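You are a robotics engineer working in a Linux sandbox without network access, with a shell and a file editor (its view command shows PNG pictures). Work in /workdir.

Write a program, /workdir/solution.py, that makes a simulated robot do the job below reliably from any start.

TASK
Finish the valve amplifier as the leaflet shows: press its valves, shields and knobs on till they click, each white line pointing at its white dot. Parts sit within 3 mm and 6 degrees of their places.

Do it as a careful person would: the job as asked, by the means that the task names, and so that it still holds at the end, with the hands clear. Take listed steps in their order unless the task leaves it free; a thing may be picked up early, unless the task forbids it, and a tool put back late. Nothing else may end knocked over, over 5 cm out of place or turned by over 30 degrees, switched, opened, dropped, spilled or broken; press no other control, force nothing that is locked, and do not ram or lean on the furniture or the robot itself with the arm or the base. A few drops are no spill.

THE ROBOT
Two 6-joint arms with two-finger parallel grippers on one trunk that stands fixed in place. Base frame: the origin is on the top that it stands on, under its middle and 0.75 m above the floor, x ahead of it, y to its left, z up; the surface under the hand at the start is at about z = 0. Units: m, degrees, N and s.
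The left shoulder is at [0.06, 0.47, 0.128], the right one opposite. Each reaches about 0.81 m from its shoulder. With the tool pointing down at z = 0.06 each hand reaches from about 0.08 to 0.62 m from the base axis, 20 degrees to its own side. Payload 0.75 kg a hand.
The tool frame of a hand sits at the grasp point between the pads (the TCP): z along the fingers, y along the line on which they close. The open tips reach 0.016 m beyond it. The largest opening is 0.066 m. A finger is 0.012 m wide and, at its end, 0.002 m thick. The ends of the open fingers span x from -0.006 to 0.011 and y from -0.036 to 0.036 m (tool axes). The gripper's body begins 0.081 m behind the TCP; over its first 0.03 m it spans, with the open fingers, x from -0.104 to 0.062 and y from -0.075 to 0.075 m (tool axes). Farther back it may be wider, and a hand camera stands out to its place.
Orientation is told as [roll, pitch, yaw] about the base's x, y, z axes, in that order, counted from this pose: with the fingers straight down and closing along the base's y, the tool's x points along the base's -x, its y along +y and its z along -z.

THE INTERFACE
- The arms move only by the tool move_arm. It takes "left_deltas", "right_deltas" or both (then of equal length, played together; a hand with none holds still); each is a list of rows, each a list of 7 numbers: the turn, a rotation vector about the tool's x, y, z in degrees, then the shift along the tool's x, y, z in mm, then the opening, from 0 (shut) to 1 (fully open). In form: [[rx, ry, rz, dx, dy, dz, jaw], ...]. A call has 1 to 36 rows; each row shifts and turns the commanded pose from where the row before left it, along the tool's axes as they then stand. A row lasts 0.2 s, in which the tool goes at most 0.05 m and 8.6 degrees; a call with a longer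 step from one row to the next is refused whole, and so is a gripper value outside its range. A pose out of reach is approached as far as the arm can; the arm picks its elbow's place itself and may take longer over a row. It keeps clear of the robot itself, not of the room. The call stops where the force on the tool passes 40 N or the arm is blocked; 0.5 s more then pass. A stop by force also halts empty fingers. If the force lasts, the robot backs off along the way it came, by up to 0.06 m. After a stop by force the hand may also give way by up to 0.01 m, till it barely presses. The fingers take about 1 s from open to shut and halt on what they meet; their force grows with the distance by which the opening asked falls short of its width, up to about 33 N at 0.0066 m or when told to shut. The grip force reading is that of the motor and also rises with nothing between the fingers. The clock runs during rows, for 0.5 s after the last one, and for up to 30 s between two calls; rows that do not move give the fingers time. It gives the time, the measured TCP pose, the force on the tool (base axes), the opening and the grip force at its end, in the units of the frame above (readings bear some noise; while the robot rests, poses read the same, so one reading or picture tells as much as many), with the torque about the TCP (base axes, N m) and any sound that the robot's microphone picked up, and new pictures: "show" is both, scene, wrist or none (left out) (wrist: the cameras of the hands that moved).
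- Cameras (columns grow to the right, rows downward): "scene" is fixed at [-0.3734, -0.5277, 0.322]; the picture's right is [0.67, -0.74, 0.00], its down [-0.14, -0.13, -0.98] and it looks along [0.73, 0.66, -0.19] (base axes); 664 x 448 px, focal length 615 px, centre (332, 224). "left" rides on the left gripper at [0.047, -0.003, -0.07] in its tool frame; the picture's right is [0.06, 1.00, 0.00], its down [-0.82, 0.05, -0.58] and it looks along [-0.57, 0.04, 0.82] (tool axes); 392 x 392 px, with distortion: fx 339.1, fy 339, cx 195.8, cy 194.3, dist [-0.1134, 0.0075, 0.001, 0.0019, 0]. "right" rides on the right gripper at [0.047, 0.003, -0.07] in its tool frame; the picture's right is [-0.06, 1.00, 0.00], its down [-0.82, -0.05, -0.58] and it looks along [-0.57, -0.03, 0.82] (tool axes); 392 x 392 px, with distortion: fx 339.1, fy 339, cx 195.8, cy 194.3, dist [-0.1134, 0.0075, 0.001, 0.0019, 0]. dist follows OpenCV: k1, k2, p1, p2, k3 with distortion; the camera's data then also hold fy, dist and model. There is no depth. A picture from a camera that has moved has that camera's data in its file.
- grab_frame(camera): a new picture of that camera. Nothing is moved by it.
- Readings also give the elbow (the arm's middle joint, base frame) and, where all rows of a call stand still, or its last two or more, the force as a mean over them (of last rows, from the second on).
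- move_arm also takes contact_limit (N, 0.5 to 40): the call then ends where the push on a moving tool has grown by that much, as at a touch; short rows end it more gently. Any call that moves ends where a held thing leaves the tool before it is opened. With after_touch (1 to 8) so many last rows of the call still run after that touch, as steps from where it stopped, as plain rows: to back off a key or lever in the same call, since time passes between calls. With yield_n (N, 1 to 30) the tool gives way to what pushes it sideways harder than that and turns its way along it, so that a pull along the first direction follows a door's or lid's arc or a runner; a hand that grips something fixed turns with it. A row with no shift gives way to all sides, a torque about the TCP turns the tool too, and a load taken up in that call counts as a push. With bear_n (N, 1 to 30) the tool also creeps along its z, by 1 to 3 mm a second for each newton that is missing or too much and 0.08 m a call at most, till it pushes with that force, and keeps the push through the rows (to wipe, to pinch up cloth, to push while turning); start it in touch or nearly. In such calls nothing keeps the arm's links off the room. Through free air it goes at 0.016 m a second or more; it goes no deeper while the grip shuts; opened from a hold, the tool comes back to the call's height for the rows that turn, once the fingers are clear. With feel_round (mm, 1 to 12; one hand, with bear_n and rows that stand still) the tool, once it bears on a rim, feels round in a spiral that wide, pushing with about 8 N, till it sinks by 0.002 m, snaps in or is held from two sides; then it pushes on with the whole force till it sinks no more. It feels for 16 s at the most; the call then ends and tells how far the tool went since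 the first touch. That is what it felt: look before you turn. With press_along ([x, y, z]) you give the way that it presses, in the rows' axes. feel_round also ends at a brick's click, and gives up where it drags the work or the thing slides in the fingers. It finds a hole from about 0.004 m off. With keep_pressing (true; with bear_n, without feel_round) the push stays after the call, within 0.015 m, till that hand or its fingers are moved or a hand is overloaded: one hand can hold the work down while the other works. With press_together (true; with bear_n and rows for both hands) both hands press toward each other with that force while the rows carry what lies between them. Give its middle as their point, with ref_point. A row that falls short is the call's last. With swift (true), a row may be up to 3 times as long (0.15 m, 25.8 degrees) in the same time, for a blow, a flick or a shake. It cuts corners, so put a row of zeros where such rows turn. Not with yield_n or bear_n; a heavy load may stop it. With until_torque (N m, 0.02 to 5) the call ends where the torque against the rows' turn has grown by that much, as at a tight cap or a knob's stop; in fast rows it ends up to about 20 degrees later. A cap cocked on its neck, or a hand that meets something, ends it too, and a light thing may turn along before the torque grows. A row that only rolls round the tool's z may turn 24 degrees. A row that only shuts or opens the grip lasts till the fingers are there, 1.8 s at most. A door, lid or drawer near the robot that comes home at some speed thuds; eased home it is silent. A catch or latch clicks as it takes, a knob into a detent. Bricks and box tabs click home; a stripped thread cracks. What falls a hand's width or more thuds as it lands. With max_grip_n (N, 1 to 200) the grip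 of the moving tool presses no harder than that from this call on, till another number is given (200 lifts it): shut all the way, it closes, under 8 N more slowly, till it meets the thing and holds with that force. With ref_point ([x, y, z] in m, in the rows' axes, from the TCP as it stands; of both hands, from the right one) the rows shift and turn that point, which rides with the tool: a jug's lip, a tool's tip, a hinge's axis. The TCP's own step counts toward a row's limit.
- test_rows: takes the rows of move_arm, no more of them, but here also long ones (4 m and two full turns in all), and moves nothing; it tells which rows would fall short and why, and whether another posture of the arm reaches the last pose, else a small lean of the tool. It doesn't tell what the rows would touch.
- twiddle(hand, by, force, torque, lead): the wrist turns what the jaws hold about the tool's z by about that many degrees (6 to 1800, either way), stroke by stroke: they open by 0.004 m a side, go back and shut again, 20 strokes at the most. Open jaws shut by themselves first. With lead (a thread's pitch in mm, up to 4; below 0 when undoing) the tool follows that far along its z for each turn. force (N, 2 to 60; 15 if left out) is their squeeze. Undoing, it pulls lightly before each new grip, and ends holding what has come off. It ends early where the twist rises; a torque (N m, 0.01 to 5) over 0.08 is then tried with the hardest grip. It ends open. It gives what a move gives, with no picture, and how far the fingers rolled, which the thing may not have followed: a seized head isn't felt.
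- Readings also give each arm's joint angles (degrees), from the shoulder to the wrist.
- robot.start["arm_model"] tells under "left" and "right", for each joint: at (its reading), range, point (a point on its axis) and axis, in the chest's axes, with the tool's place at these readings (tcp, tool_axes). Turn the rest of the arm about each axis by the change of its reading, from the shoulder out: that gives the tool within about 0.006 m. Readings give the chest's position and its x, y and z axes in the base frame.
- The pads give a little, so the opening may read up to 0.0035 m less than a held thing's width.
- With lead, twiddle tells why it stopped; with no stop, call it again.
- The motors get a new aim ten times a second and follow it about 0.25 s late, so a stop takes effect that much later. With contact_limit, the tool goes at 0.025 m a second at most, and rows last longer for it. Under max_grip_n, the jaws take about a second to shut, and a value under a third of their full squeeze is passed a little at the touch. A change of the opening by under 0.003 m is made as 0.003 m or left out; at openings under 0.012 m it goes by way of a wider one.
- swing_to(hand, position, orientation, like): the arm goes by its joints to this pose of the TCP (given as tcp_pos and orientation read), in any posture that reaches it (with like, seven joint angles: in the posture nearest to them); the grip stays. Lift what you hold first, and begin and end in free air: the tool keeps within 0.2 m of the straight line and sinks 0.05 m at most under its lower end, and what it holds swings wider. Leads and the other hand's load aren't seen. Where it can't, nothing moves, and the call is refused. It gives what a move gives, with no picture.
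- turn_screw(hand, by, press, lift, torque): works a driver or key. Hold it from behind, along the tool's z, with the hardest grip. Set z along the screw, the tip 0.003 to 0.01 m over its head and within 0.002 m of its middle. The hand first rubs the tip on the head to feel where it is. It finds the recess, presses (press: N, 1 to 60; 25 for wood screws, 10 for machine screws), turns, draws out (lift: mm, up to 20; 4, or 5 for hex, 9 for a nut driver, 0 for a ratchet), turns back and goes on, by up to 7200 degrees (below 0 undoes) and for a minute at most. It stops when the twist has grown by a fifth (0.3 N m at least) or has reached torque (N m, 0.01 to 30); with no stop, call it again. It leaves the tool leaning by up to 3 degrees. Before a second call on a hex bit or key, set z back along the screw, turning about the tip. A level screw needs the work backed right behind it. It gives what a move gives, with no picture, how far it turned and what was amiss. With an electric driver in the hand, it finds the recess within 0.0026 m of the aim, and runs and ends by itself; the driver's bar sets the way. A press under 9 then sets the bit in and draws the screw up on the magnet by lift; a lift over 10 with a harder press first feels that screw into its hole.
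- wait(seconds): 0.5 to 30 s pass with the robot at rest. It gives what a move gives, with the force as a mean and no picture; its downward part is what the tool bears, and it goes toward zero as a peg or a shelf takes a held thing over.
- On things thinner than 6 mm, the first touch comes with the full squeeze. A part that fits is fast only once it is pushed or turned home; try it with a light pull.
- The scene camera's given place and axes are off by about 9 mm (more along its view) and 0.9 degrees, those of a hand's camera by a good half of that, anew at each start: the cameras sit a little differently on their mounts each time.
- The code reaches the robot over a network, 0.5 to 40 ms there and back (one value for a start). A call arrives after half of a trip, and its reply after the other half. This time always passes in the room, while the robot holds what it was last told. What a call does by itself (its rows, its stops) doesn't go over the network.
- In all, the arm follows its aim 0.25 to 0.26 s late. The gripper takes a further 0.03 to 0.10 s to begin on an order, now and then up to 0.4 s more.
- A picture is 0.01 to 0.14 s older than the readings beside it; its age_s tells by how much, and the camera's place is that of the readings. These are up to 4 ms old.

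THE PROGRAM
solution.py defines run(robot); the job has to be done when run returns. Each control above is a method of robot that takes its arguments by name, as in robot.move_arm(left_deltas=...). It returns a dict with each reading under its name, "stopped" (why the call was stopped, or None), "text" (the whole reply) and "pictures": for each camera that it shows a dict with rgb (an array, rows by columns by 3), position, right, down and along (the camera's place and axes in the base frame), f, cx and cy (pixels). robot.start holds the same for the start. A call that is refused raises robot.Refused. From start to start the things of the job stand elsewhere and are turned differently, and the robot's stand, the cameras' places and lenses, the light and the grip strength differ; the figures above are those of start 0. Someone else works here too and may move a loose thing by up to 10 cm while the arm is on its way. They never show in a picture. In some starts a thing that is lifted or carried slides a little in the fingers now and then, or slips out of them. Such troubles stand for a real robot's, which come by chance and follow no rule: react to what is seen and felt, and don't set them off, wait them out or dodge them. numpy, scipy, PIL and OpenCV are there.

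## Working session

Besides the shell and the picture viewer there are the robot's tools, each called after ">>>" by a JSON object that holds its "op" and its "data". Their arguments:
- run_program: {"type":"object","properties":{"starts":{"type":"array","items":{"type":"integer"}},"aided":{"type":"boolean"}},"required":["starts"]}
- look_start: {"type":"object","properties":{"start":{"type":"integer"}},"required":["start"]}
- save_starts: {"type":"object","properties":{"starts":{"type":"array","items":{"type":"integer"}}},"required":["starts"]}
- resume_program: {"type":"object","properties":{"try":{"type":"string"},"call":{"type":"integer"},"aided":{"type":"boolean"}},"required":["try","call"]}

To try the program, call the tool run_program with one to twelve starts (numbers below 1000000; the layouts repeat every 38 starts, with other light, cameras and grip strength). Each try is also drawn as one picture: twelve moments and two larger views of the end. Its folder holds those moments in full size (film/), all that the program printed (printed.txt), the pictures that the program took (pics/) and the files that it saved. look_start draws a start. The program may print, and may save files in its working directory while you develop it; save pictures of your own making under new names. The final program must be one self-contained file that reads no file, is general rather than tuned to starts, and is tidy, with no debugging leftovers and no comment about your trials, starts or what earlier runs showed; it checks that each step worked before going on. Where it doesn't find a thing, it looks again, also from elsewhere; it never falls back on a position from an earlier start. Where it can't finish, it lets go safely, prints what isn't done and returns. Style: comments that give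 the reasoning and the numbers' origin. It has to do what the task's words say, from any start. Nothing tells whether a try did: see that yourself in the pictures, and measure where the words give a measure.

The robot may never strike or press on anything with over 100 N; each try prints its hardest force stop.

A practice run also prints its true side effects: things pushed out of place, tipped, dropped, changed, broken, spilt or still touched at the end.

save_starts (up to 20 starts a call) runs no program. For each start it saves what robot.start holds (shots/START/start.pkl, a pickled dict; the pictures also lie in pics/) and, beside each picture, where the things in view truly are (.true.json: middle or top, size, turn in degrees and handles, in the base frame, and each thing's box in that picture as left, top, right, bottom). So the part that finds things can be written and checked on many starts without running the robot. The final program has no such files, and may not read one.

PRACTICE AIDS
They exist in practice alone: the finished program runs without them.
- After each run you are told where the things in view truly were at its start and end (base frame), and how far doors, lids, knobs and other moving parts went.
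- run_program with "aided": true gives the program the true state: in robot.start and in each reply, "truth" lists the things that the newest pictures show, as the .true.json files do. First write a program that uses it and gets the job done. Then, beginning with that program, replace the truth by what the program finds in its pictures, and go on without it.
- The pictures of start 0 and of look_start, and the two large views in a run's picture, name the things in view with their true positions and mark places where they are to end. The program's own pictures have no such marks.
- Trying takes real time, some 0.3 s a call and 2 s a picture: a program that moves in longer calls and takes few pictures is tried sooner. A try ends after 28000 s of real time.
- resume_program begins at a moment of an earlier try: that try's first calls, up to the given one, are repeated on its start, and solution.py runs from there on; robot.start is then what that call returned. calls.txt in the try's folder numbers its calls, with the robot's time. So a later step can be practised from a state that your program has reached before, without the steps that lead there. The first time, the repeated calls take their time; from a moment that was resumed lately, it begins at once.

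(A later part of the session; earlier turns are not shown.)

```bash
cd /workdir; sed -n 1,330p src/f_job.py
```

```text
# --------------------------------------------------------------------------- the job

# The leaflet's steps. Of the two shields the inner one goes first, while it has room on one side.
STEPS = [(SHORT, 0), (SHORT, 1), (TALL, 2), (TALL, 3), (SHIELD, 1), (SHIELD, 0), (KNOB, 0), (KNOB, 1), (KNOB, 2)]
MOVES_FOR_A_STEP = 10
# A spigot or a shaft finds its hole from 1.5 mm off, so tries 2 mm apart leave no gap.
SEARCH = [0 * EX] + [heading(k * 60 * DEG) * 2 * MM for k in (0, 2, 4, 1, 3, 5)] + [
    heading(k * 30 * DEG) * 3.8 * MM for k in range(12)]
# How far behind its goal the tool may come to rest without having met anything.
SLACK = 3 * MM
# Push fits go home under 30 N at most; at 40 N the robot stops by itself.
PRESS_FORCES = (14, 18, 22, 26, 30, 33)
# The quality of a fit is about 0.25 where a part is, and under 0.05 where there is none.
LIKELY, CERTAIN = 0.07, 0.13
# A white line has a contrast of 0.5 to 1.2; a highlight, or a line in glare, has under 0.4.
LEGIBLE = 0.42


class Job:
    def __init__(self, robot):
        self.driver = Driver(robot)
        self.arms = list(self.driver.arms.values())
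        self.scene = Scene(self.arms)
        self.rng = np.random.default_rng(0)
        self.overview, self.worked_at, self.excused = [], np.zeros(3), 0
        # The arm at work, the part in its hand, that part's pose in the tool frame and a picture of it there.
        self.arm, self.part, self.held, self.sight = self.arms[0], None, None, None

    # ------------------------------------------------------------------ moving

    def obstacles(self, arm):
        other, = (other for other in self.arms if other is not arm)
        return self.scene.solids(self.part) + arm_solids(other, self.driver.joints(other))

    def balls(self, arm):
        if self.part is None:
            return hand_balls(arm.opening)
        skin = self.held @ self.part.kind.skin[::3]
        return hand_balls(arm.opening, np.c_[skin, np.zeros(len(skin))])

    def go(self, arm, q):
        """Moves through free air; False if it didn't get there. From a stop it goes back the way it came."""
        if not arm.in_step:
            self.driver.take_command(arm)
        route = find_route(self.obstacles(arm), arm, self.driver.joints(arm), q, self.balls(arm), self.rng)
        for via in route or []:
            start = self.driver.joints(arm)
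            try:
                self.driver.follow(arm, [via])
            except Stopped:
                self.check_hold()
                self.driver.follow(arm, [start])
                return False
        return bool(route)

    def use(self, arm):
        """The arms take turns, so the other one gets out of the way."""
        if arm is not self.arm:
            self.go(self.arm, PARKED)
            self.arm = arm

    def use_nearer(self, point):
        self.use(min(self.arms, key=lambda arm: np.linalg.norm(arm.shoulder - point) - 0.05 * (arm is self.arm)))

    def slide(self, tool):
        """Moves in a straight line. Gives how far the tool has come to rest from its goal."""
        start = self.driver.tool(self.arm)
        count = int(start.gap(tool)[0] / (12 * MM)) + 1
        self.driver.follow(self.arm, [self.arm.solve(start.toward(tool, (k + 1) / count)) for k in range(count)])
        return self.driver.tool(self.arm).p - tool.p

    def sink(self, tool):
        """Moves down to a pose, and gives how far the tool stays behind. Where friction holds it back it comes
        on when more is asked; where it doesn't, it has met something."""
        out, lead = way_out(tool), 0
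        behind = self.slide(tool) @ out
        while behind > SLACK:
            lead += 3 * MM
            before, behind = behind, self.slide(tool.shifted(-out * lead)) @ out - lead
            if before - behind < 1.2 * MM:
                break
        return behind

    def clear_of(self, tool, least, balls):
        """The lowest pose on the way out of a tool pose in which the hand is in free air."""
        solids, best = self.obstacles(self.arm), (-np.inf, tool)
        for rise in least + np.arange(0, 90, 10) * MM:
            pose = tool.shifted(way_out(tool) * rise)
            q = self.arm.reach(pose)
            if q is None:
                break
            best = max(best, (min(arm_room(solids, self.arm, q, balls), 14 * MM), pose), key=lambda option: option[0])
        return best[1]

    def approach(self, tool, least):
        above = self.clear_of(tool, least, self.balls(self.arm))
        if above is tool or not self.go(self.arm, self.arm.solve(above)):
            raise Setback("there is no way there")

    def reach_for(self, arm, tool, opening):
        self.use(arm)
        self.driver.set_opening(arm, opening)
        self.approach(tool, 25 * MM)

    def withdraw(self, least=20 * MM):
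        """An empty hand rises till its fingers could also shut."""
        balls = np.vstack([self.balls(self.arm)] + [hand_balls(0)] * (self.part is None))
        self.slide(self.clear_of(self.driver.tool(self.arm), least, balls))

    # ------------------------------------------------------------------ looking

    def evidences(self, views):
        return [Evidence(view, self.scene.boxes()) for view in views]

    def others(self, part):
        return [other for other in self.scene.parts if other is not part]

    def view_of(self, target, distances, slants, merit):
        """Takes a picture from the best viewpoint that the arm can get to, if there is any."""
        arm = self.arm
        options = viewpoints(self.obstacles(arm), arm, self.driver.joints(arm), target, distances, slants, merit, self.rng)
        for _, q in zip(range(6), options):
            if self.go(arm, q):
                if arm.opening < FULL_OPENING:
                    self.driver.set_opening(arm, FULL_OPENING)
                return self.driver.look(arm)
        return None

    def views_of(self, target, count, distances=(0.28, 0.34)):
        """Pictures from above and from sides as different as may be."""
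        views = []

        def novelty(directions, _):
            sides = [unit(view.camera.p - target) for view in views]
            return np.min([np.linalg.norm(directions - side, axis=1) for side in sides], 0) if views else 4 * directions[:, 2]

        for _ in range(count):
            views += filter(None, [self.view_of(target, distances, (0, 35), novelty)])
        return views

    def find_amp(self, places):
        """Looks down on one place after another."""
        for x, y in places:
            self.use_nearer([x, y, 0])
            for view in self.views_of(np.array([x, y, DECK]), 1):
                amp = search_amp(view)
                if amp:
                    return flat_pose(*amp.p[:2], yaw_of(amp))
        raise Missing("the amplifier is not to be seen")

    def calibrate_arms(self):
        """Each arm looks at the amplifier from postures as different as may be."""
        amp = self.find_amp([(0.3, 0.05), (0.3, 0.2), (0.3, -0.1), (0.38, 0.1), (0.22, 0), (0.3, -0.25), (0.3, 0.35)] * 2)
        sightings = []
        for arm in sorted(self.arms, key=lambda arm: arm is not self.arm):
            self.use(arm)
            tried = []

            def novelty(directions, postures):
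                changes = [np.linalg.norm((postures - q) * [2, 2, 1.5, 1, 1.3, 0.6], axis=1) for q in tried]
                return (np.min(changes, 0) if tried else directions[:, 2]) - (postures[:, 2] < 30 * DEG)

            for _ in range(16):
                view = self.view_of(amp @ AMID_MARKS, (0.17, 0.3), (0, 38), novelty)
                if not view:
                    continue
                tried.append(view.q)
                seen, marks, _ = track_amp(view, amp, 20 * MM)
                if len(marks) < 12:
                    seen, marks, _ = track_amp(view, search_amp(view) or amp, 3 * MM)
                if len(marks) >= 12:
                    sightings.append((view, view.camera.inv() @ seen))
                    amp, misses = calibrate(self.arms, amp, sightings)
                    if sum(view.arm is arm and miss < 1.5 * MM for (view, _), miss in zip(sightings, misses)) >= 9:
                        break
        self.scene.amp = amp

    def sight_amp(self, near, count):
        """The amplifier's pose as the mean of some views; None if they don't show it near the given pose."""
        tracked = [track_amp(view, near, 3 * MM) for view in self.views_of(near @ AMID_MARKS, count, (0.22, 0.3))]
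        steps = [np.r_[UP * wrapped(yaw_of(amp) - yaw_of(near)), (amp @ (UP * DECK) - near.p)[:2], 0]
                 for amp, marks, _ in tracked if len(marks) >= 10]
        return near.nudged(np.mean(steps, 0)) if steps else None

    def follow_amp(self):
        """The amplifier is light and may have been shifted, along with what is fitted on it."""
        old = self.scene.amp
        amp = self.sight_amp(old, 1)
        self.note("amp", amp and amp.gap(old))
        if amp and np.dot(amp.gap(old), (1, 0.08)) < 2 * MM:
            return
        if not amp:
            evidences = [Evidence(view, []) for view in self.views_of(old @ AMID_MARKS, 4)]
            amp = find_flat(AMPLIFIER, evidences, old.p[:2] - 0.11, old.p[:2] + 0.11, yaw_of(old) + np.array([-0.7, 0.7]), self.rng)
        amp = amp and self.sight_amp(amp, 4)
        if not amp:
            raise Setback("the amplifier is not to be seen")
        self.scene.amp = amp
        for part in self.scene.fitted():
            part.pose = goal_place(amp, *part.fitted).pose

    def follow_board(self):
        """Each valve that goes into the foam or out of it drags the board by a few millimetres."""
        old = self.scene.valve_board
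        self.use_nearer(old.p)
        views = self.views_of(old @ (UP * FOAM_TOP), 4, (0.22, 0.27))
        self.scene.valve_board = None
        board = find_flat(VALVE_BOARD, self.evidences(views), old.p[:2] - 30 * MM, old.p[:2] + 30 * MM,
                          yaw_of(old) + np.array([-0.3, 0.3]), self.rng)
        self.scene.valve_board = board or old
        if not board:
            raise Missing("the valves' board is not where it was")

    def survey(self):
        """Finds the boards, the leaflet and the parts that are still loose. The valves belong on the left,
        the other parts on the right."""
        scene, rng, y, views = self.scene, self.rng, self.scene.amp.p[1], {}
        for arm in sorted(self.arms, key=lambda arm: arm is not self.arm):
            self.use(arm)
            views[arm.side] = [view for x, out in ((0.2, 0.17), (0.4, 0.17), (0.42, 0.35), (0.2, 0.35))
                               for view in self.views_of(np.array([x, y + np.sign(arm.shoulder[1]) * out, 20 * MM]), 4)]
        left, right = views["left"], views["right"]
        self.overview = left + right
        scene.leaflet = scene.leaflet or find_flat(LEAFLET, self.evidences(left[4:8] + right[4:8]),
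                                                   (0.48, y - 0.22), (0.68, y + 0.22), (-2, -1.15), rng)
        scene.valve_board = scene.knob_board = None
        scene.valve_board = find_flat(VALVE_BOARD, self.evidences(left[:8]), (0.12, y + 0.1), (0.48, y + 0.4), (0, np.pi), rng)
        scene.knob_board = find_flat(KNOB_BOARD, self.evidences(right[:8]), (0.12, y - 0.4), (0.48, y - 0.1), (0, np.pi), rng)
        scene.parts = scene.fitted()
        scene.fence()
        self.gather(VALVES, left, (0.08, y + 0.05, 0), (0.54, y + 0.45, 8 * MM))
        self.gather((SHIELD, KNOB), right, (0.08, y - 0.42, 0), (0.54, y - 0.05, 8 * MM))
        for kind in scene.missing():
            self.search(kind, np.array([0.3, y + (0.18 if kind in VALVES else -0.18), 0]))

    def gather(self, kinds, views, low, high):
        """Adds what the views show of missing parts; faint ones have to pass a closer look."""
        known = len(self.scene.parts)
        if set(kinds) & set(self.scene.missing()):
            find_parts(kinds, self.evidences(views), self.scene, low, high, self.rng)
        self.scene.fence()
        for part in self.scene.parts[known:]:
            if part.quality < CERTAIN:
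                self.examine(part)

    def search(self, kind, near):
        """Looks closely at one patch of the table after another for a part that the survey didn't show.
        It may also have fallen on the foam or the amplifier."""
        patches = [np.array([x, self.scene.amp.p[1] + y, 0]) for x in (0.17, 0.31, 0.45) for y in np.arange(-3, 4) * 0.15]
        for patch in sorted(patches, key=lambda patch: np.linalg.norm(patch - near)):
            if kind in self.scene.missing():
                self.use_nearer(patch)
                views = self.views_of(patch + UP * 30 * MM, 6, (0.21, 0.27))
                self.gather([kind], views, patch - [0.11, 0.11, 0], patch + [0.11, 0.11, DECK])

    def bare(self, points):
        """Whether the table at these points has its usual colour in most views, so that nothing lies there."""
        votes = np.zeros((2, len(points)))
        for view in self.overview:
            uv = view.project(points)
            tint = np.log(sample(view.rgb, uv) + 20.0) - np.log(np.median(view.rgb[::8, ::8], (0, 1)) + 20)
            plain = np.linalg.norm(tint - tint.mean(-1, keepdims=True), axis=-1) < 0.25
            votes += view.inside(uv) * np.array([plain, ~plain])
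        return np.all(votes[0] > votes[1])

    def examine(self, part):
        """Close views tell just how a part lies, which end is its top and where its white line is.
        If they don't show it, it is struck from the scene."""
        others = self.others(part)
        screens = self.scene.boxes() + [other.solid() for other in others]
        axis, start = part.pose.R[:, 2], self.rng.uniform(0, 7)
        if part.upright():
            wishes = [heading(start + k * 90 * DEG) + UP for k in (0, 1, 2, 3, 0.5, 1.5, 2.5, 3.5)]
        else:
            ends, across = unit(axis - axis * UP), unit(np.cross(axis, UP))
            wishes = [ends + UP * 0.6, across + UP * 2, -ends + UP * 0.6, -across + UP * 2] * 2
        self.use_nearer(part.pose.p)
        evidences, part.quality = [], 0
        for count, wish in enumerate(wishes, 1):
            def merit(directions, _):
                sight = room(screens, part.pose.p + np.arange(20, 140, 10)[:, None, None] * MM * directions, 8 * MM)
                return 3 * directions @ unit(wish) + 100 * np.minimum(sight.min(0) - 8 * MM, 0)

            evidences += self.evidences(filter(None, [self.view_of(part.pose.p, (0.15, 0.22), (10, 62), merit)]))
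            if count >= 4 and len(evidences) >= 2:
                if refit(part, evidences, others, self.rng) and part.quality > CERTAIN or part.quality < LIKELY / 2:
                    break
        if part.quality < LIKELY or not part.rests(self.scene):
            self.scene.parts.remove(part)
        return part in self.scene.parts

    def line_miss(self, knob):
        """By how much a knob's line is turned from where it should be. Views in which glare hides it hardly count."""
        others, found = self.others(knob), [(0, 0.3)]
        for evidence in self.evidences(self.views_of(knob.pose.p, 3, (0.15, 0.19))):
            found.append(line_turn(KNOB, aligned(KNOB, knob.pose, evidence, 1.5 * MM, others)[0], evidence, others))
        self.note("knob", found)
        angles, contrasts = np.transpose(found)
        return np.average(angles, weights=contrasts ** 6)

    # ------------------------------------------------------------------ handling

    def grasp(self, part, grip):
        """Lowers the open fingers round a part and shuts them."""
        driver, arm, tool = self.driver, self.arm, part.pose @ grip_poses(grip)
        height = (driver.tool(arm).p - tool.p) @ way_out(tool)
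        driver.settle(arm, tool.shifted(way_out(tool) * height), 1 * MM, 2)
        for height in (20 * MM, 10 * MM, 2 * MM):
            if self.sink(tool.shifted(way_out(tool) * height)) > SLACK:
                raise Setback(f"the fingers met something beside a {part.kind.name}")
        driver.settle(arm, tool, 0.8 * MM, 3)
        driver.set_opening(arm, 0)
        width, opening = grip_spans(part.kind, grip)
        # The pads give, so the opening reads up to 3.5 mm less than the part's width.
        if abs(driver.width(arm) + 1.5 * MM - width) > 4 * MM:
            driver.set_opening(arm, opening)
            raise Setback(f"the fingers missed a {part.kind.name}")
        # They also draw the part into their middle.
        held = driver.tool(arm).inv() @ part.pose
        self.part, self.held = part, Pose(axes_from(held.R[:, 2] * [1, 0, 1], held.R[:, 0]), held.p * [1, 0, 1])
        self.sight = Evidence(driver.look(arm), [])

    def take(self, arm, part, grip):
        """Picks a part up, after a last look to see that it is still there."""
        kind, pose = part.kind, part.pose
        self.reach_for(arm, pose @ grip_poses(grip), grip_spans(kind, grip)[1])
        quality = aligned(kind, pose, *self.evidences([self.driver.look(arm)]), 1.5 * MM, self.others(part))[1]
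        self.note("pre", quality)
```

```bash
cd /workdir; sed -n 331,660p src/f_job.py; cat an.py
```

```text
        if quality < LIKELY:
            if not self.examine(part):
                raise Missing(f"a {kind.name} is not where it was")
            if part.pose.gap(pose)[0] > 2 * MM:
                raise Setback(f"a {kind.name} has been moved")
            part.pose = pose
            self.reach_for(arm, pose @ grip_poses(grip), grip_spans(kind, grip)[1])
        self.grasp(part, grip)
        self.withdraw(25 * MM)

    def check_hold(self):
        if self.part and self.driver.width(self.arm) < 2 * MM:
            name, self.part = self.part.kind.name, None
            raise Missing(f"a {name} has slipped out")

    def watch(self, with_line):
        """Looks at the part in the hand and follows it if it has slid or, as its white line tells, rolled.
        True if that comes to more than 1.5 mm or 3 degrees."""
        kind, before = self.part.kind, self.held
        evidence = Evidence(self.driver.look(self.arm), [])
        self.check_hold()
        slide = slide_between(kind, self.held, self.sight, evidence, self.rng)
        if slide:
            self.held, self.sight = slide @ self.held, evidence
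            self.note("slid", before)
        if with_line:
            angle, contrast = line_turn(kind, evidence.view.tool @ self.held, evidence)
            self.note("line", evidence.view, angle, contrast)
            if contrast > LEGIBLE:
                self.held = self.held @ Pose(turn(UP * angle))
        return np.dot(self.held.gap(before), (1, 0.03)) > 1.5 * MM

    def aim(self, place, spans, least):
        """The held part's pose at a place, with the roll that suits the hand best."""
        costs, clearance = place.costs([self.arm], self.scene.solids(self.part), place.rolled() @ self.held.inv(), spans)
        roll = np.argmin(costs[0] + place.onward)
        if clearance[roll] < least:
            raise Setback(f"a {self.part.kind.name} has slid so that the hand has no room")
        return place.rolled()[roll]

    def straighten(self, goal, spans, least):
        """Turns a part that has entered its place till its white line points at the dot."""
        for _ in range(4):
            self.watch(True)
            at = self.driver.tool(self.arm) @ self.held
            miss = wrapped(yaw_of(self.aim(goal, spans, least)) - yaw_of(at))
            if abs(miss) < 1.2 * DEG:
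                return
            self.slide(at.nudged(np.r_[UP * miss, 0, 0, 0]) @ self.held.inv())

    def lower(self, pose, entry):
        """Lowers the part into or onto something, to just short of its seat. Where it stays behind it has met
        a rim, and is tried anew a little to one side."""
        def tool(height, offset):
            return pose.shifted(UP * height + offset) @ self.held.inv()

        # A shield that is over its valve has little play, and would lever the valve out.
        sleeve = entry > 20 * MM
        height, snaps = entry + 4 * MM, self.driver.snaps
        for offset in np.array(SEARCH[:7] * 2) * 0.6 if sleeve else SEARCH:
            self.driver.settle(self.arm, tool(height, offset))
            while True:
                aim = max(height - 8 * MM, 2 * MM)
                height = aim + self.sink(tool(aim, offset))
                self.note("low", aim, height, offset)
                self.check_hold()
                # A rim stops a part 9 mm or more above its seat; below that it is in, and only sticks.
                if height < (7.5 * MM if aim == 2 * MM else 5.5 * MM) or self.driver.snaps > snaps:
                    return
                if height > aim + SLACK:
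                    break
            height = (height if sleeve else max(height, entry)) + 3 * MM
            self.slide(tool(height, offset))
        raise Setback(f"a {self.part.kind.name} doesn't go in")

    def lean(self, tool, force):
        """Commands the tool as far beyond a pose as it takes to push straight down there."""
        arm, q = self.arm, self.arm.solve(tool)
        self.driver.play(arm, [q + arm.sag(q) + arm.trim + arm.wind_up(q, np.r_[-UP * force, 0, 0, 0])] * 4)

    def relax(self):
        self.lean(self.driver.tool(self.arm), 0)

    def press(self, tool):
        """Pushes down ever harder till there is a click, or till the fingers slide. The soft arm would wander
        off under the load, so it is steered back over the given pose."""
        snaps, aim, heights = self.driver.snaps, tool.p, []
        for force in PRESS_FORCES:
            here = self.driver.tool(self.arm).p
            heights.append(here[2])
            if self.driver.snaps > snaps or heights[:2][-1] - here[2] > 4 * MM:
                break
            aim = np.r_[(aim + 0.6 * (tool.p - here))[:2], here[2]]
            self.lean(Pose(tool.R, aim), force)
            self.note("press", force)
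        # Let go under load, the arm would jump.
        self.relax()

    def push_home(self, part):
        """Presses a part in its place with the fingertips; on a shield they stand on either side of its hole.
        Gives how much higher than expected its top has turned out to be."""
        opening = (23 if part.kind is SHIELD else 4) * MM
        grips = np.array([(part.kind.length / 2, FINGER[-1, 0], pitch * DEG, roll, 0)
                          for pitch in (0, -12, 12, -24, 24) for roll in ROLLS])
        arm, grip = best_grip(self.arms, self.scene.solids(part), part, grips, opening)
        tool = part.pose @ grip_poses(grip)
        self.reach_for(arm, tool, opening)
        self.driver.settle(arm, tool.shifted(UP * 9 * MM))
        self.slide(tool.shifted(UP * 2 * MM))
        self.press(tool)
        height = self.driver.tool(arm).p[2] - tool.p[2]
        self.withdraw()
        return height

    def put(self, place, spans, least):
        """Puts the held part down, or fits it. `least` is the room that the hand has to have there."""
        driver, arm = self.driver, self.arm
        snaps, pops = driver.snaps, driver.pops
        # A shield is too smooth to be pressed while it is held; it gets a push from above later.
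        pressed = place.final and self.part.kind is not SHIELD
        for _ in range(3):
            self.check_hold()
            pose = self.aim(place, spans, least)
            self.approach(pose @ self.held.inv(), place.entry + 12 * MM)
            if not self.watch(pressed):
                break
        self.slide(pose.shifted(UP * (place.entry + 12 * MM)) @ self.held.inv())
        if place.entry:
            self.lower(pose, place.entry)
        else:
            driver.settle(arm, pose.shifted(UP * 5 * MM) @ self.held.inv())
            self.slide(pose.shifted(UP * -1.5 * MM) @ self.held.inv())
        self.relax()
        if driver.pops > pops:
            raise Setback("a fitted part has popped out")
        # A valve can't be turned once it has clicked, so its line is set first.
        if pressed and driver.snaps == snaps:
            self.straighten(place, spans, least)
        if pressed and driver.snaps == snaps:
            self.press(driver.tool(arm))
        self.release(pose, spans[1])

    def release(self, pose, opening):
        self.part.pose, self.part.lined, self.part = pose, False, None
        self.driver.set_opening(self.arm, opening)
        self.withdraw()

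    def put_back(self):
        """After a setback, the part in the hand goes back to where it was taken from. Failing that, it is let
        down where it is. One that has clicked stays, since pulling on it would lift the amplifier."""
        part, spans = self.part, self.driver.width(self.arm) + np.array([1, 9]) * MM
        if part.fitted:
            self.relax()
            self.release(part.pose, spans[1])
            return
        plugged = part.upright() and (part.kind in VALVES or part.pose.p[2] > DECK)
        try:
            self.withdraw(25 * MM)
            self.put(Place(part.pose, plugged * goal_place(self.scene.amp, part.kind, 0).entry), spans, -6 * MM)
        except Setback:
            self.check_hold()
        while self.part:
            tool = self.driver.tool(self.arm)
            if (tool @ self.held @ part.kind.skin)[:, 2].min() < 0 or self.sink(tool.shifted(UP * -8 * MM)) > SLACK:
                self.relax()
                self.release(self.driver.tool(self.arm) @ self.held, spans[1])

    def set_knob(self, knob):
        """A knob has some 10 degrees of play on its shaft, so its line is checked from above and set right."""
        goal = goal_place(self.scene.amp, *knob.fitted)
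        for _ in range(3):
            knob.pose = goal.pose
            miss = self.line_miss(knob)
            knob.lined = abs(miss) < 2.5 * DEG
            if knob.lined:
                return
            grips, holding = grip_grid(KNOB)
            arm, grip = best_grip(self.arms, self.scene.solids(knob), knob, grips, grip_spans(KNOB, grips), holding)
            knob.pose = goal.pose @ Pose(turn(UP * miss))
            self.reach_for(arm, knob.pose @ grip_poses(grip), grip_spans(KNOB, grip)[1])
            self.grasp(knob, grip)
            self.slide((self.driver.tool(arm) @ self.held).nudged(np.r_[-UP * miss, 0, 0, 0]) @ self.held.inv())
            self.relax()
            self.release(goal.pose, grip_spans(KNOB, grip)[1])
        print("Not certain: a knob's line may be off its dot.")
        knob.lined = True

    # ------------------------------------------------------------------ deciding

    def plan(self, part, goal):
        """Stops are weighed only if the way without them is poor."""
        scene, stops = self.scene, []
        for level in range(3):
            if level == 1 and part.kind not in VALVES:
                stops = level_places(scene, part, True, self.bare, self.rng)
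            elif level == 1 and scene.valve_board:
                self.follow_board()
                stops = free_holes(scene, part)
            elif level == 2:
                stops += level_places(scene, part, False, self.bare, self.rng)
            plan = plan_move(self.arms, scene.solids(part), part, goal, stops, self.rng)
            if plan.cost < 5.5 + level * 4:
                break
        return plan

    def choose(self, kind, goal):
        """The first move toward a goal, for the first part that proves easy to get at. One that lies on the
        amplifier has to be cleared from there in any case."""
        loose, plans = sorted(self.scene.loose(kind), key=lambda part: -part.pose.R[2, 2]), []
        if not loose:
            raise Missing(f"no {kind.name} is to be seen")
        for part in [part for part in loose if self.scene.on_amp(part)] or loose:
            if not self.examine(part):
                raise Missing(f"a {kind.name} is not where it was")
            plans.append(self.plan(part, goal))
            self.note("plan", plans[-1])
            if plans[-1].room > 2 * MM:
                break
        return min(plans, key=lambda plan: plan.cost)

    def advance(self, step):
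        """Makes one move toward a step: the one that fits its part, or one that puts it down handier."""
        driver, kind, goal = self.driver, step[0], goal_place(self.scene.amp, *step)
        plan = self.choose(kind, goal)
        if plan.room < -4 * MM:
            raise Setback(f"the hand can't get at a {kind.name}")
        part, final = plan.part, plan.place.final
        self.take(plan.arm, part, plan.grip)
        snaps, self.worked_at = driver.snaps, plan.place.pose.p
        try:
            self.put(plan.place, grip_spans(kind, plan.grip), min(plan.room - 2 * MM, 1 * MM))
            if final and driver.snaps == snaps:
                height = self.push_home(part)
                if abs(height) > 3 * MM and driver.snaps == snaps:
                    part.pose = part.pose.shifted(UP * height)
                    raise Setback(f"a {kind.name} doesn't go home")
                part.fitted = step
        finally:
            if final and driver.snaps > snaps:
                part.fitted, part.pose = step, goal.pose

    def unheard(self):
        """How many of the parts that count as fitted have not been heard to click home and stay."""
        return len(self.scene.fitted()) - (self.driver.snaps - self.driver.pops) - self.excused

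    def mend(self):
        """Presses the parts near the last place of work till all clicks are accounted for."""
        for part in sorted(self.scene.fitted(), key=lambda part: np.linalg.norm(part.pose.p - self.worked_at))[:5]:
            if self.unheard() > 0:
                self.push_home(part)
        if self.unheard() > 0:
            print("Not certain: a part is in its place, but was not heard to click.")
        self.excused += self.unheard()

    def take_stock(self):
        """Brings the scene up to date and makes sure of what has been fitted."""
        if self.scene.amp:
            self.follow_amp()
        else:
            self.calibrate_arms()
        if not self.overview:
            self.survey()
        self.mend()
        for part in self.scene.fitted():
            if part.kind is KNOB and not part.lined:
                self.set_knob(part)

    def recover(self):
        """Empties the hand and brings it into free air."""
        self.check_hold()
        if self.part:
            self.put_back()
        else:
            self.withdraw()
        for part in self.scene.parts:
            part.lined = False

    def to_do(self):
        return [step for step in STEPS if step not in [part.fitted for part in self.scene.parts]]

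    def note(self, *things):  # DEV
        pass  # DEV

    def work(self):
        """Makes moves till all is fitted. After a setback it recovers, and surveys anew if something is missing."""
        moves, shaken = Counter(), False
        for arm in self.arms:
            self.go(arm, PARKED)
        while moves[len(self.to_do())] < MOVES_FOR_A_STEP:
            moves[len(self.to_do())] += 1
            try:
                if shaken:
                    self.recover()
                    shaken = False
                self.take_stock()
                if not self.to_do():
                    break
                self.advance(self.to_do()[0])
            except Setback as setback:
                print(f"Setback: {setback}.")
                self.note("SETBACK", setback)
                shaken = True
                if isinstance(setback, Missing):
                    self.overview = []

    def finish(self):
        """Leaves the hands empty and clear, and tells what isn't done."""
        for _ in range(3):
            try:
                self.recover()
                if self.go(self.arm, PARKED):
                    break
            except Setback as setback:
                print(f"Setback: {setback}.")
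        for kind, index in self.to_do():
            print(f"Not done: the {kind.name} in place {index + 1}, counted from the GAIN side.")


def run(robot):
    job = Job(robot)
    try:
        job.work()
    finally:
        job.finish()
# compact anomalies: an.py run [starts]
import sys,glob,re
run=int(sys.argv[1]);want=list(map(int,sys.argv[2:]))
for f in sorted(glob.glob('runs/%03d_start*/log.txt'%run),key=lambda f:int(f.split('start')[1].split('/')[0])):
    s=int(f.split('start')[1].split('/')[0])
    if want and s not in want: continue
    L=open(f).read().split('\n');keep=set()
    for i,l in enumerate(L):
        if re.search('SETBACK|Traceback|Error',l):
            j=max([k for k in range(i) if ' plan ' in L[k]] or [i]);keep|={j,i-1,i} if 'not where' not in l else {i-1,i}
        if re.search('STOP|HEARD|MOVED|AMP SHIFT|UNSEEN|MISSING|search|NONE|END',l): keep.add(i)
        m=re.search(r'plan .* c([\d.]+) r(-?[\d.]+)',l)
        if m and (float(m[1])>16 or float(m[2])<1.5): keep.add(i)
        m=re.search(r'knob miss (-?[\d.]+)',l)
        if m and abs(float(m[1]))>2.5: keep.add(i)
        if len(re.findall(r' -?\d+:-?[\d.]+',l))>(14 if ' 66:' in l else 6): keep.add(i)
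        m=re.search(r'  put .* y(-?[\d.]+)',l)
        if m and abs(float(m[1]))>3.2: keep.add(i)
    print('== start',s,'moves',sum(' put ' in l for l in L),'slid',sum('SLID' in l for l in L))
    for i in sorted(keep): print(L[i][:330])
```

```bash
cd /workdir; export OMP_NUM_THREADS=1 OPENBLAS_NUM_THREADS=1; ls runs | tail -12; df -h . | tail -1; python3 an.py 34; cat t35.py; cat t37.py
```

```text
033_start0
033_start1
033_start12
033_start31
033_start4
033_start8
034_start0
034_start1
034_start10
034_start12
034_start14
034_start8
/dev/vda        252G  5.0G   77G   7% /
== start 0 moves 12 slid 0
 604  82   MOVED valve board [-3.  1.  0.] 1.0
1107 139 plan shield right c7.2 r4.3 h63 b4 p-53 roll117 g6.3 > UP [176. 223.  38.] cpu 162
1139 141   STOP ['take', 'withdraw', 'slide'] stopped in row 5 (right hand): the held thing left the tool; the commanded pose is now the measured one [ 24.  34.  79.  17. 103.  19.] True
1139 141    pre0.38 [closed w35.0 e2.4,0.7,0.7 t90/90]
1139 141 SETBACK stopped in row 5 (right hand): the held thing left the tool; the commanded pose is now the measured one
1139 141 SETBACK a shield has slipped out
1820 238 END 0
== start 1 moves 18 slid 0
 402  55 examine short valve [221. 385.  15.] n 4 q-0.06 f233  e-62.0,4.5,-0.0 t89/92 GONE
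 402  55 SETBACK a short valve is not where it was
 636  96 plan short valve left c17.9 r2.4 h5 b7 p93 roll50 g2.9 > LIE [423. 308.  15.] cpu 132
1710 218 plan shield right c8.2 r4.1 h64 b8 p-59 roll183 g7.0 > UP [172. 206.  38.] cpu 272
1743 220    
1743 220 SETBACK there is no way there
2144 259   put e0.0,0.0,0.0 t0/0 y-4.0 CLICKED
2160 263 knob miss 4.3 4.4/1.17 3.6/0.70 4.2/1.11 e0.0,0.0,0.0 t0/0 y-4.0
2218 268 knob miss 2.7 2.7/1.20 2.6/1.11 2.9/1.16 e0.0,0.0,0.0 t0/0 y-3.0
2268 273 knob miss 3.1 2.8/1.22 3.6/1.12 2.9/1.16 e0.0,0.0,0.0 t0/0 y-3.0
2473 293 plan knob left c25.9 r1.4 h8 b11 p88 roll260 g4.7 > LIE [430. 238.  12.] cpu 340
2757 323 END 0
== start 8 moves 2 slid 0
 659  93 plan short valve left c14.2 r0.1 h55 b12 p-55 roll119 g1.9 > UP [266. 397.  45.] cpu 110
 690  94   STOP ['grasp', 'sink', 'slide'] stopped in row 3 (left hand): the force on the tool passed its limit at 41 N (the readings are from after the  [-21.   3. 142.  29.  76.  59.] True
 690  94    pre0.21
 690  94 SETBACK stopped in row 3 (left hand): the force on the tool passed its limit at 41 N (the readings are from after the stop); the commanded pose is now the measured one
 737 103 plan short valve left c13.6 r-0.1 h55 b11 p-55 roll119 g2.0 > UP [266. 397.  45.] cpu 131
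 764 104   STOP ['grasp', 'sink', 'slide'] stopped in row 4 (left hand): the force on the tool passed its limit at 40 N (the readings are from after the  [-19.   2. 142.  28.  76.  61.] True
 764 104    pre0.19
 764 104 SETBACK stopped in row 4 (left hand): the force on the tool passed its limit at 40 N (the readings are from after the stop); the commanded pose is now the measured one
 821 113 plan short valve left c14.1 r0.2 h54 b12 p-55 roll119 g1.7 > UP [266. 334.  45.] cpu 151
 849 114   STOP ['grasp', 'sink', 'slide'] stopped in row 4 (left hand): the force on the tool passed its limit at 40 N (the readings are from after the  [-21.   4. 142.  29.  77.  58.] True
 849 114    pre0.20
 849 114 SETBACK stopped in row 4 (left hand): the force on the tool passed its limit at 40 N (the readings are from after the stop); the commanded pose is now the measured one
 912 123 plan short valve left c14.0 r0.1 h54 b12 p-58 roll118 g2.2 > UP [336. 396.  45.] cpu 171
 942 124   STOP ['grasp', 'sink', 'slide'] stopped in row 3 (left hand): the force on the tool passed its limit at 41 N (the readings are from after the  [-18.   1. 143.  27.  75.  61.] True
 942 124    pre0.21
 942 124 SETBACK stopped in row 3 (left hand): the force on the tool passed its limit at 41 N (the readings are from after the stop); the commanded pose is now the measured one
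 994 133 plan short valve left c13.2 r0.1 h55 b11 p-55 roll118 g2.2 > UP [336. 396.  45.] cpu 193
1032 134   STOP ['grasp', 'sink', 'slide'] stopped in row 3 (left hand): the force on the tool passed its limit at 48 N (the readings are from after the  [-19.   2. 143.  28.  75.  60.] True
1032 134    pre0.20
1032 134 SETBACK stopped in row 3 (left hand): the force on the tool passed its limit at 48 N (the readings are from after the stop); the commanded pose is now the measured one
1095 143 plan short valve left c13.6 r0.4 h55 b12 p-56 roll118 g2.1 > UP [336. 396.  45.] cpu 215
1122 144   STOP ['grasp', 'sink', 'slide'] stopped in row 3 (left hand): the force on the tool passed its limit at 43 N (the readings are from after the  [-20.   2. 142.  28.  76.  59.] True
1122 144    pre0.21
1122 144 SETBACK stopped in row 3 (left hand): the force on the tool passed its limit at 43 N (the readings are from after the stop); the commanded pose is now the measured one
1171 153 plan short valve left c13.1 r0.2 h55 b11 p-61 roll117 g2.4 > UP [337. 333.  45.] cpu 237
1206 154   STOP ['grasp', 'sink', 'slide'] stopped in row 3 (left hand): the force on the tool passed its limit at 46 N (the readings are from after the  [-15.  -1. 143.  26.  73.  64.] True
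1206 154    pre0.23
1206 154 SETBACK stopped in row 3 (left hand): the force on the tool passed its limit at 46 N (the readings are from after the stop); the commanded pose is now the measured one
1252 163 plan short valve left c13.6 r0.8 h54 b13 p-57 roll119 g2.0 > UP [337. 333.  45.] cpu 259
1285 164    pre0.21
1285 164 SETBACK the fingers met something beside a short valve

Traceback (most recent call last):
  File "solution.py", line 2078, in work
    self.note("SETBACK", setback)
  File "solution.py", line 2205, in note
    if s.nset>7 or s.driver.reply['clock']>5500: raise RuntimeError('too many setbacks')
                                                 ^^^^^^^^^^^^^^^^^^^^^^^^^^^^^^^^^^^^^^^
RuntimeError: too many setbacks
1292 164 END 8
== start 10 moves 15 slid 2
 877 110 plan tall valve left c19.6 r-1.9 h73 b10 p66 roll1 g0.8 > UP [261. 237.  58.] cpu 153
 919 111    pre0.10
 919 111 SETBACK the fingers met something beside a tall valve
 981 120 plan tall valve left c17.7 r-0.8 h79 b10 p67 roll23 g0.6 > UP [331. 236.  58.] cpu 185
1649 183 plan knob right c4.9 r2.8 h11 b11 p-23 roll308 g2.9 > GOAL [241. 113.  61.] cpu 266
1699 187    [L2.2 c0.86 e0.2,0.2,1.0 t0/0 y-1.3] 8:10.2 2:5.0 SLID[-0.1  0.  -3.8],18 [L-30.5 c0.15 e-0.1,-1.0,3.6 t18/15]
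1699 187 SETBACK a knob has slid so that the hand has no room
1793 199 plan knob right c5.5 r2.4 h11 b11 p22 roll130 g2.4 > GOAL [241. 113.  61.] cpu 282
1842 203    [L0.1 c1.20 e0.4,-0.5,1.2 t0/0 y-0.0] 8:10.1 2:4.8 SLID[0.2 0.  0.4],1 [L3.6 c1.16 e-0.0,1.3,-0.2 t1/13 y-4.2]
1842 203 SETBACK a knob has slid so that the hand has no room
2192 224    [L-0.0 c1.21 e-0.3,-0.0,0.4 t0/0 y0.6] 8:11.4 3:10.8 8:12.0 8:11.4 8:10.5 2:5.9 8:11.4 8:10.5 2:10.9 8:11.5 8:11.3 8:11.3 8:11.2 8:11.0 8:11.5 8:11.1 8:11.9 8:10.2 2:3.8 [L1.3 c1.19 e-0.1,-0.2,-0.2 t1/3 y-1.3] F14:5 F18:11 F22:16 <snap> F26:19 d[ 0.2 -1.2 -5.3] [pressed w20.6 e0.0,-0.7,0.3 t1/0 y-2.2]
2212 229 knob miss 2.6 3.0/1.11 2.6/1.08 2.4/1.12 e0.0,0.0,0.0 t0/0 y-3.0
2272 234 knob miss 2.7 2.1/1.14 3.5/0.96 3.0/1.12 e0.0,0.0,0.0 t0/0 y-3.0
2323 239 knob miss 2.9 2.1/1.14 3.7/1.03 3.3/1.11 e0.0,0.0,0.0 t0/0 y-3.0
2592 269 END 0
== start 12 moves 14 slid 2
 728  99 plan tall valve left c2.6 r5.1 h41 b4 p-13 roll134 g5.8 > GOAL [294. -77.  99.] cpu 110
 819 105   STOP ['views_of', 'view_of', 'go'] a pose is out of reach [ 63.  57.   8.  12. 101.  49.] True
 841 106   STOP ['choose', 'examine', 'examine', 'view_of', 'mylook', 'look'] stopped in row 1 (left hand): the force on the tool passed its limit at 40 N (the readings are from after the  [ 29.  30.  89.  51.  67. 154.] True
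 841 106 SETBACK stopped in row 1 (left hand): the force on the tool passed its limit at 40 N (the readings are from after the stop); the commanded pose is now the measured one
 851 106   MOVED amplifier leaflet [23. -4.  0.] -6.0
1586 183 AMP SHIFT [0.54 0.07]
1618 187 plan knob right c1.1 r4.3 h11 b10 p-4 roll86 g4.8 > GOAL [235.  11.  61.] cpu 231
1664 190    [L18.2 c1.27 e-0.2,-0.0,-0.1 t0/1 y-18.2]
1664 190 SETBACK a knob has slid so that the hand has no room
1988 236 END 0
== start 14 moves 15 slid 0
 623  84 plan short valve left c18.7 r-0.7 h52 b8 p-77 roll118 g1.0 > LIE [155. 164.  15.] cpu 98
 801 101   MOVED valve board [0. 5. 0.] -2.0
1265 152 plan shield right c7.5 r5.0 h52 b5 p-58 roll93 g7.9 > UP [142. 108.  38.] cpu 162
1300 154    
1300 154 SETBACK there is no way there
1602 183 plan knob right c8.7 r0.9 h12 b11 p24 roll133 g0.9 > GOAL [244. 112.  61.] cpu 200
1670 191 plan knob right c22.6 r4.1 h12 b10 p37 roll268 g5.6 > UP [ 404. -175.    9.] cpu 219
2060 239 END 0
exec(open('lg.py').read())
import sys
np.set_printoptions(precision=1,suppress=True,linewidth=200)
f=logs(int(sys.argv[1]))[int(sys.argv[2])];arms,sc,V=log(f);D=pickle.load(open(f,'rb'));t0,t1=map(float,sys.argv[3:5])
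for m in D['M']:
    if t0<=m['t1']<=t1:
        a=arms[m['side']];T=a.tool(m['q1']);g=a.tool(m['path'][-1]);o=[]
        for nm,S in [('foot',sc.robot[1+SIDES.index(a.side)]),('trunk',sc.robot[0])]+[('b%d'%i,b) for i,b in enumerate(sc.boxes())]:
            B=hand_balls(m['w']);d=S.distance(g@B[:,:3])-B[:,3];k=d.argmin()
            if d[k]<.012: o.append('%s %.1f@%s'%(nm,d[k]/MM,(B[k,:3]/MM).round()))
        print('%.0f'%m['t1'],m['who'],m['who2'],m['ok'],'goal',g.p/MM,'miss',(T.p-g.p)/MM,'F',m['F'],'own%.0f'%(own_room(a,m['path'][-1],g)/MM),*o)
print('z',g.R[:,2],'x',g.R[:,0],'y',g.R[:,1],a.shoulder)
exec(open('lg.py').read())
import sys
np.set_printoptions(precision=0,suppress=True,linewidth=200)
for s,n,xy in((14,154,(142,108)),(1,220,(172,206))):
    f=logs(34)[s];arms,sc,V=log(f);v=V[n-1];a=v.arm;sc.parts=[p for p in v.parts if np.linalg.norm(p.pose.p-(v.tool@v.held).p)>.02];pl=Place(Pose(np.eye(3),(*np.array(xy)*MM,.038)))
    c,cl=pl.costs([a],sc.solids(),pl.rolled()@v.held.inv(),np.array([.036,.048]));o=arm_solids(arms['left'],PARKED);print(s,v.tag,arms['left'].tool(PARKED).p/MM)
    for k in np.flatnonzero(c[0]<20):
        T=pl.rolled()[k]@v.held.inv();q=a.solve(T);e,w,_=a.links(q,a.errors);print(k,'%.1f'%c[0,k],q/DEG,'room %.0f'%(arm_room(sc.solids(),a,q,hand_balls(.036))/MM),'other %.0f'%(arm_room(o,a,q,hand_balls(.036))/MM),'fore',(room(sc.robot,along(e,w,7))-LINK_RADIUS).min()/MM//1,w/MM)
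```

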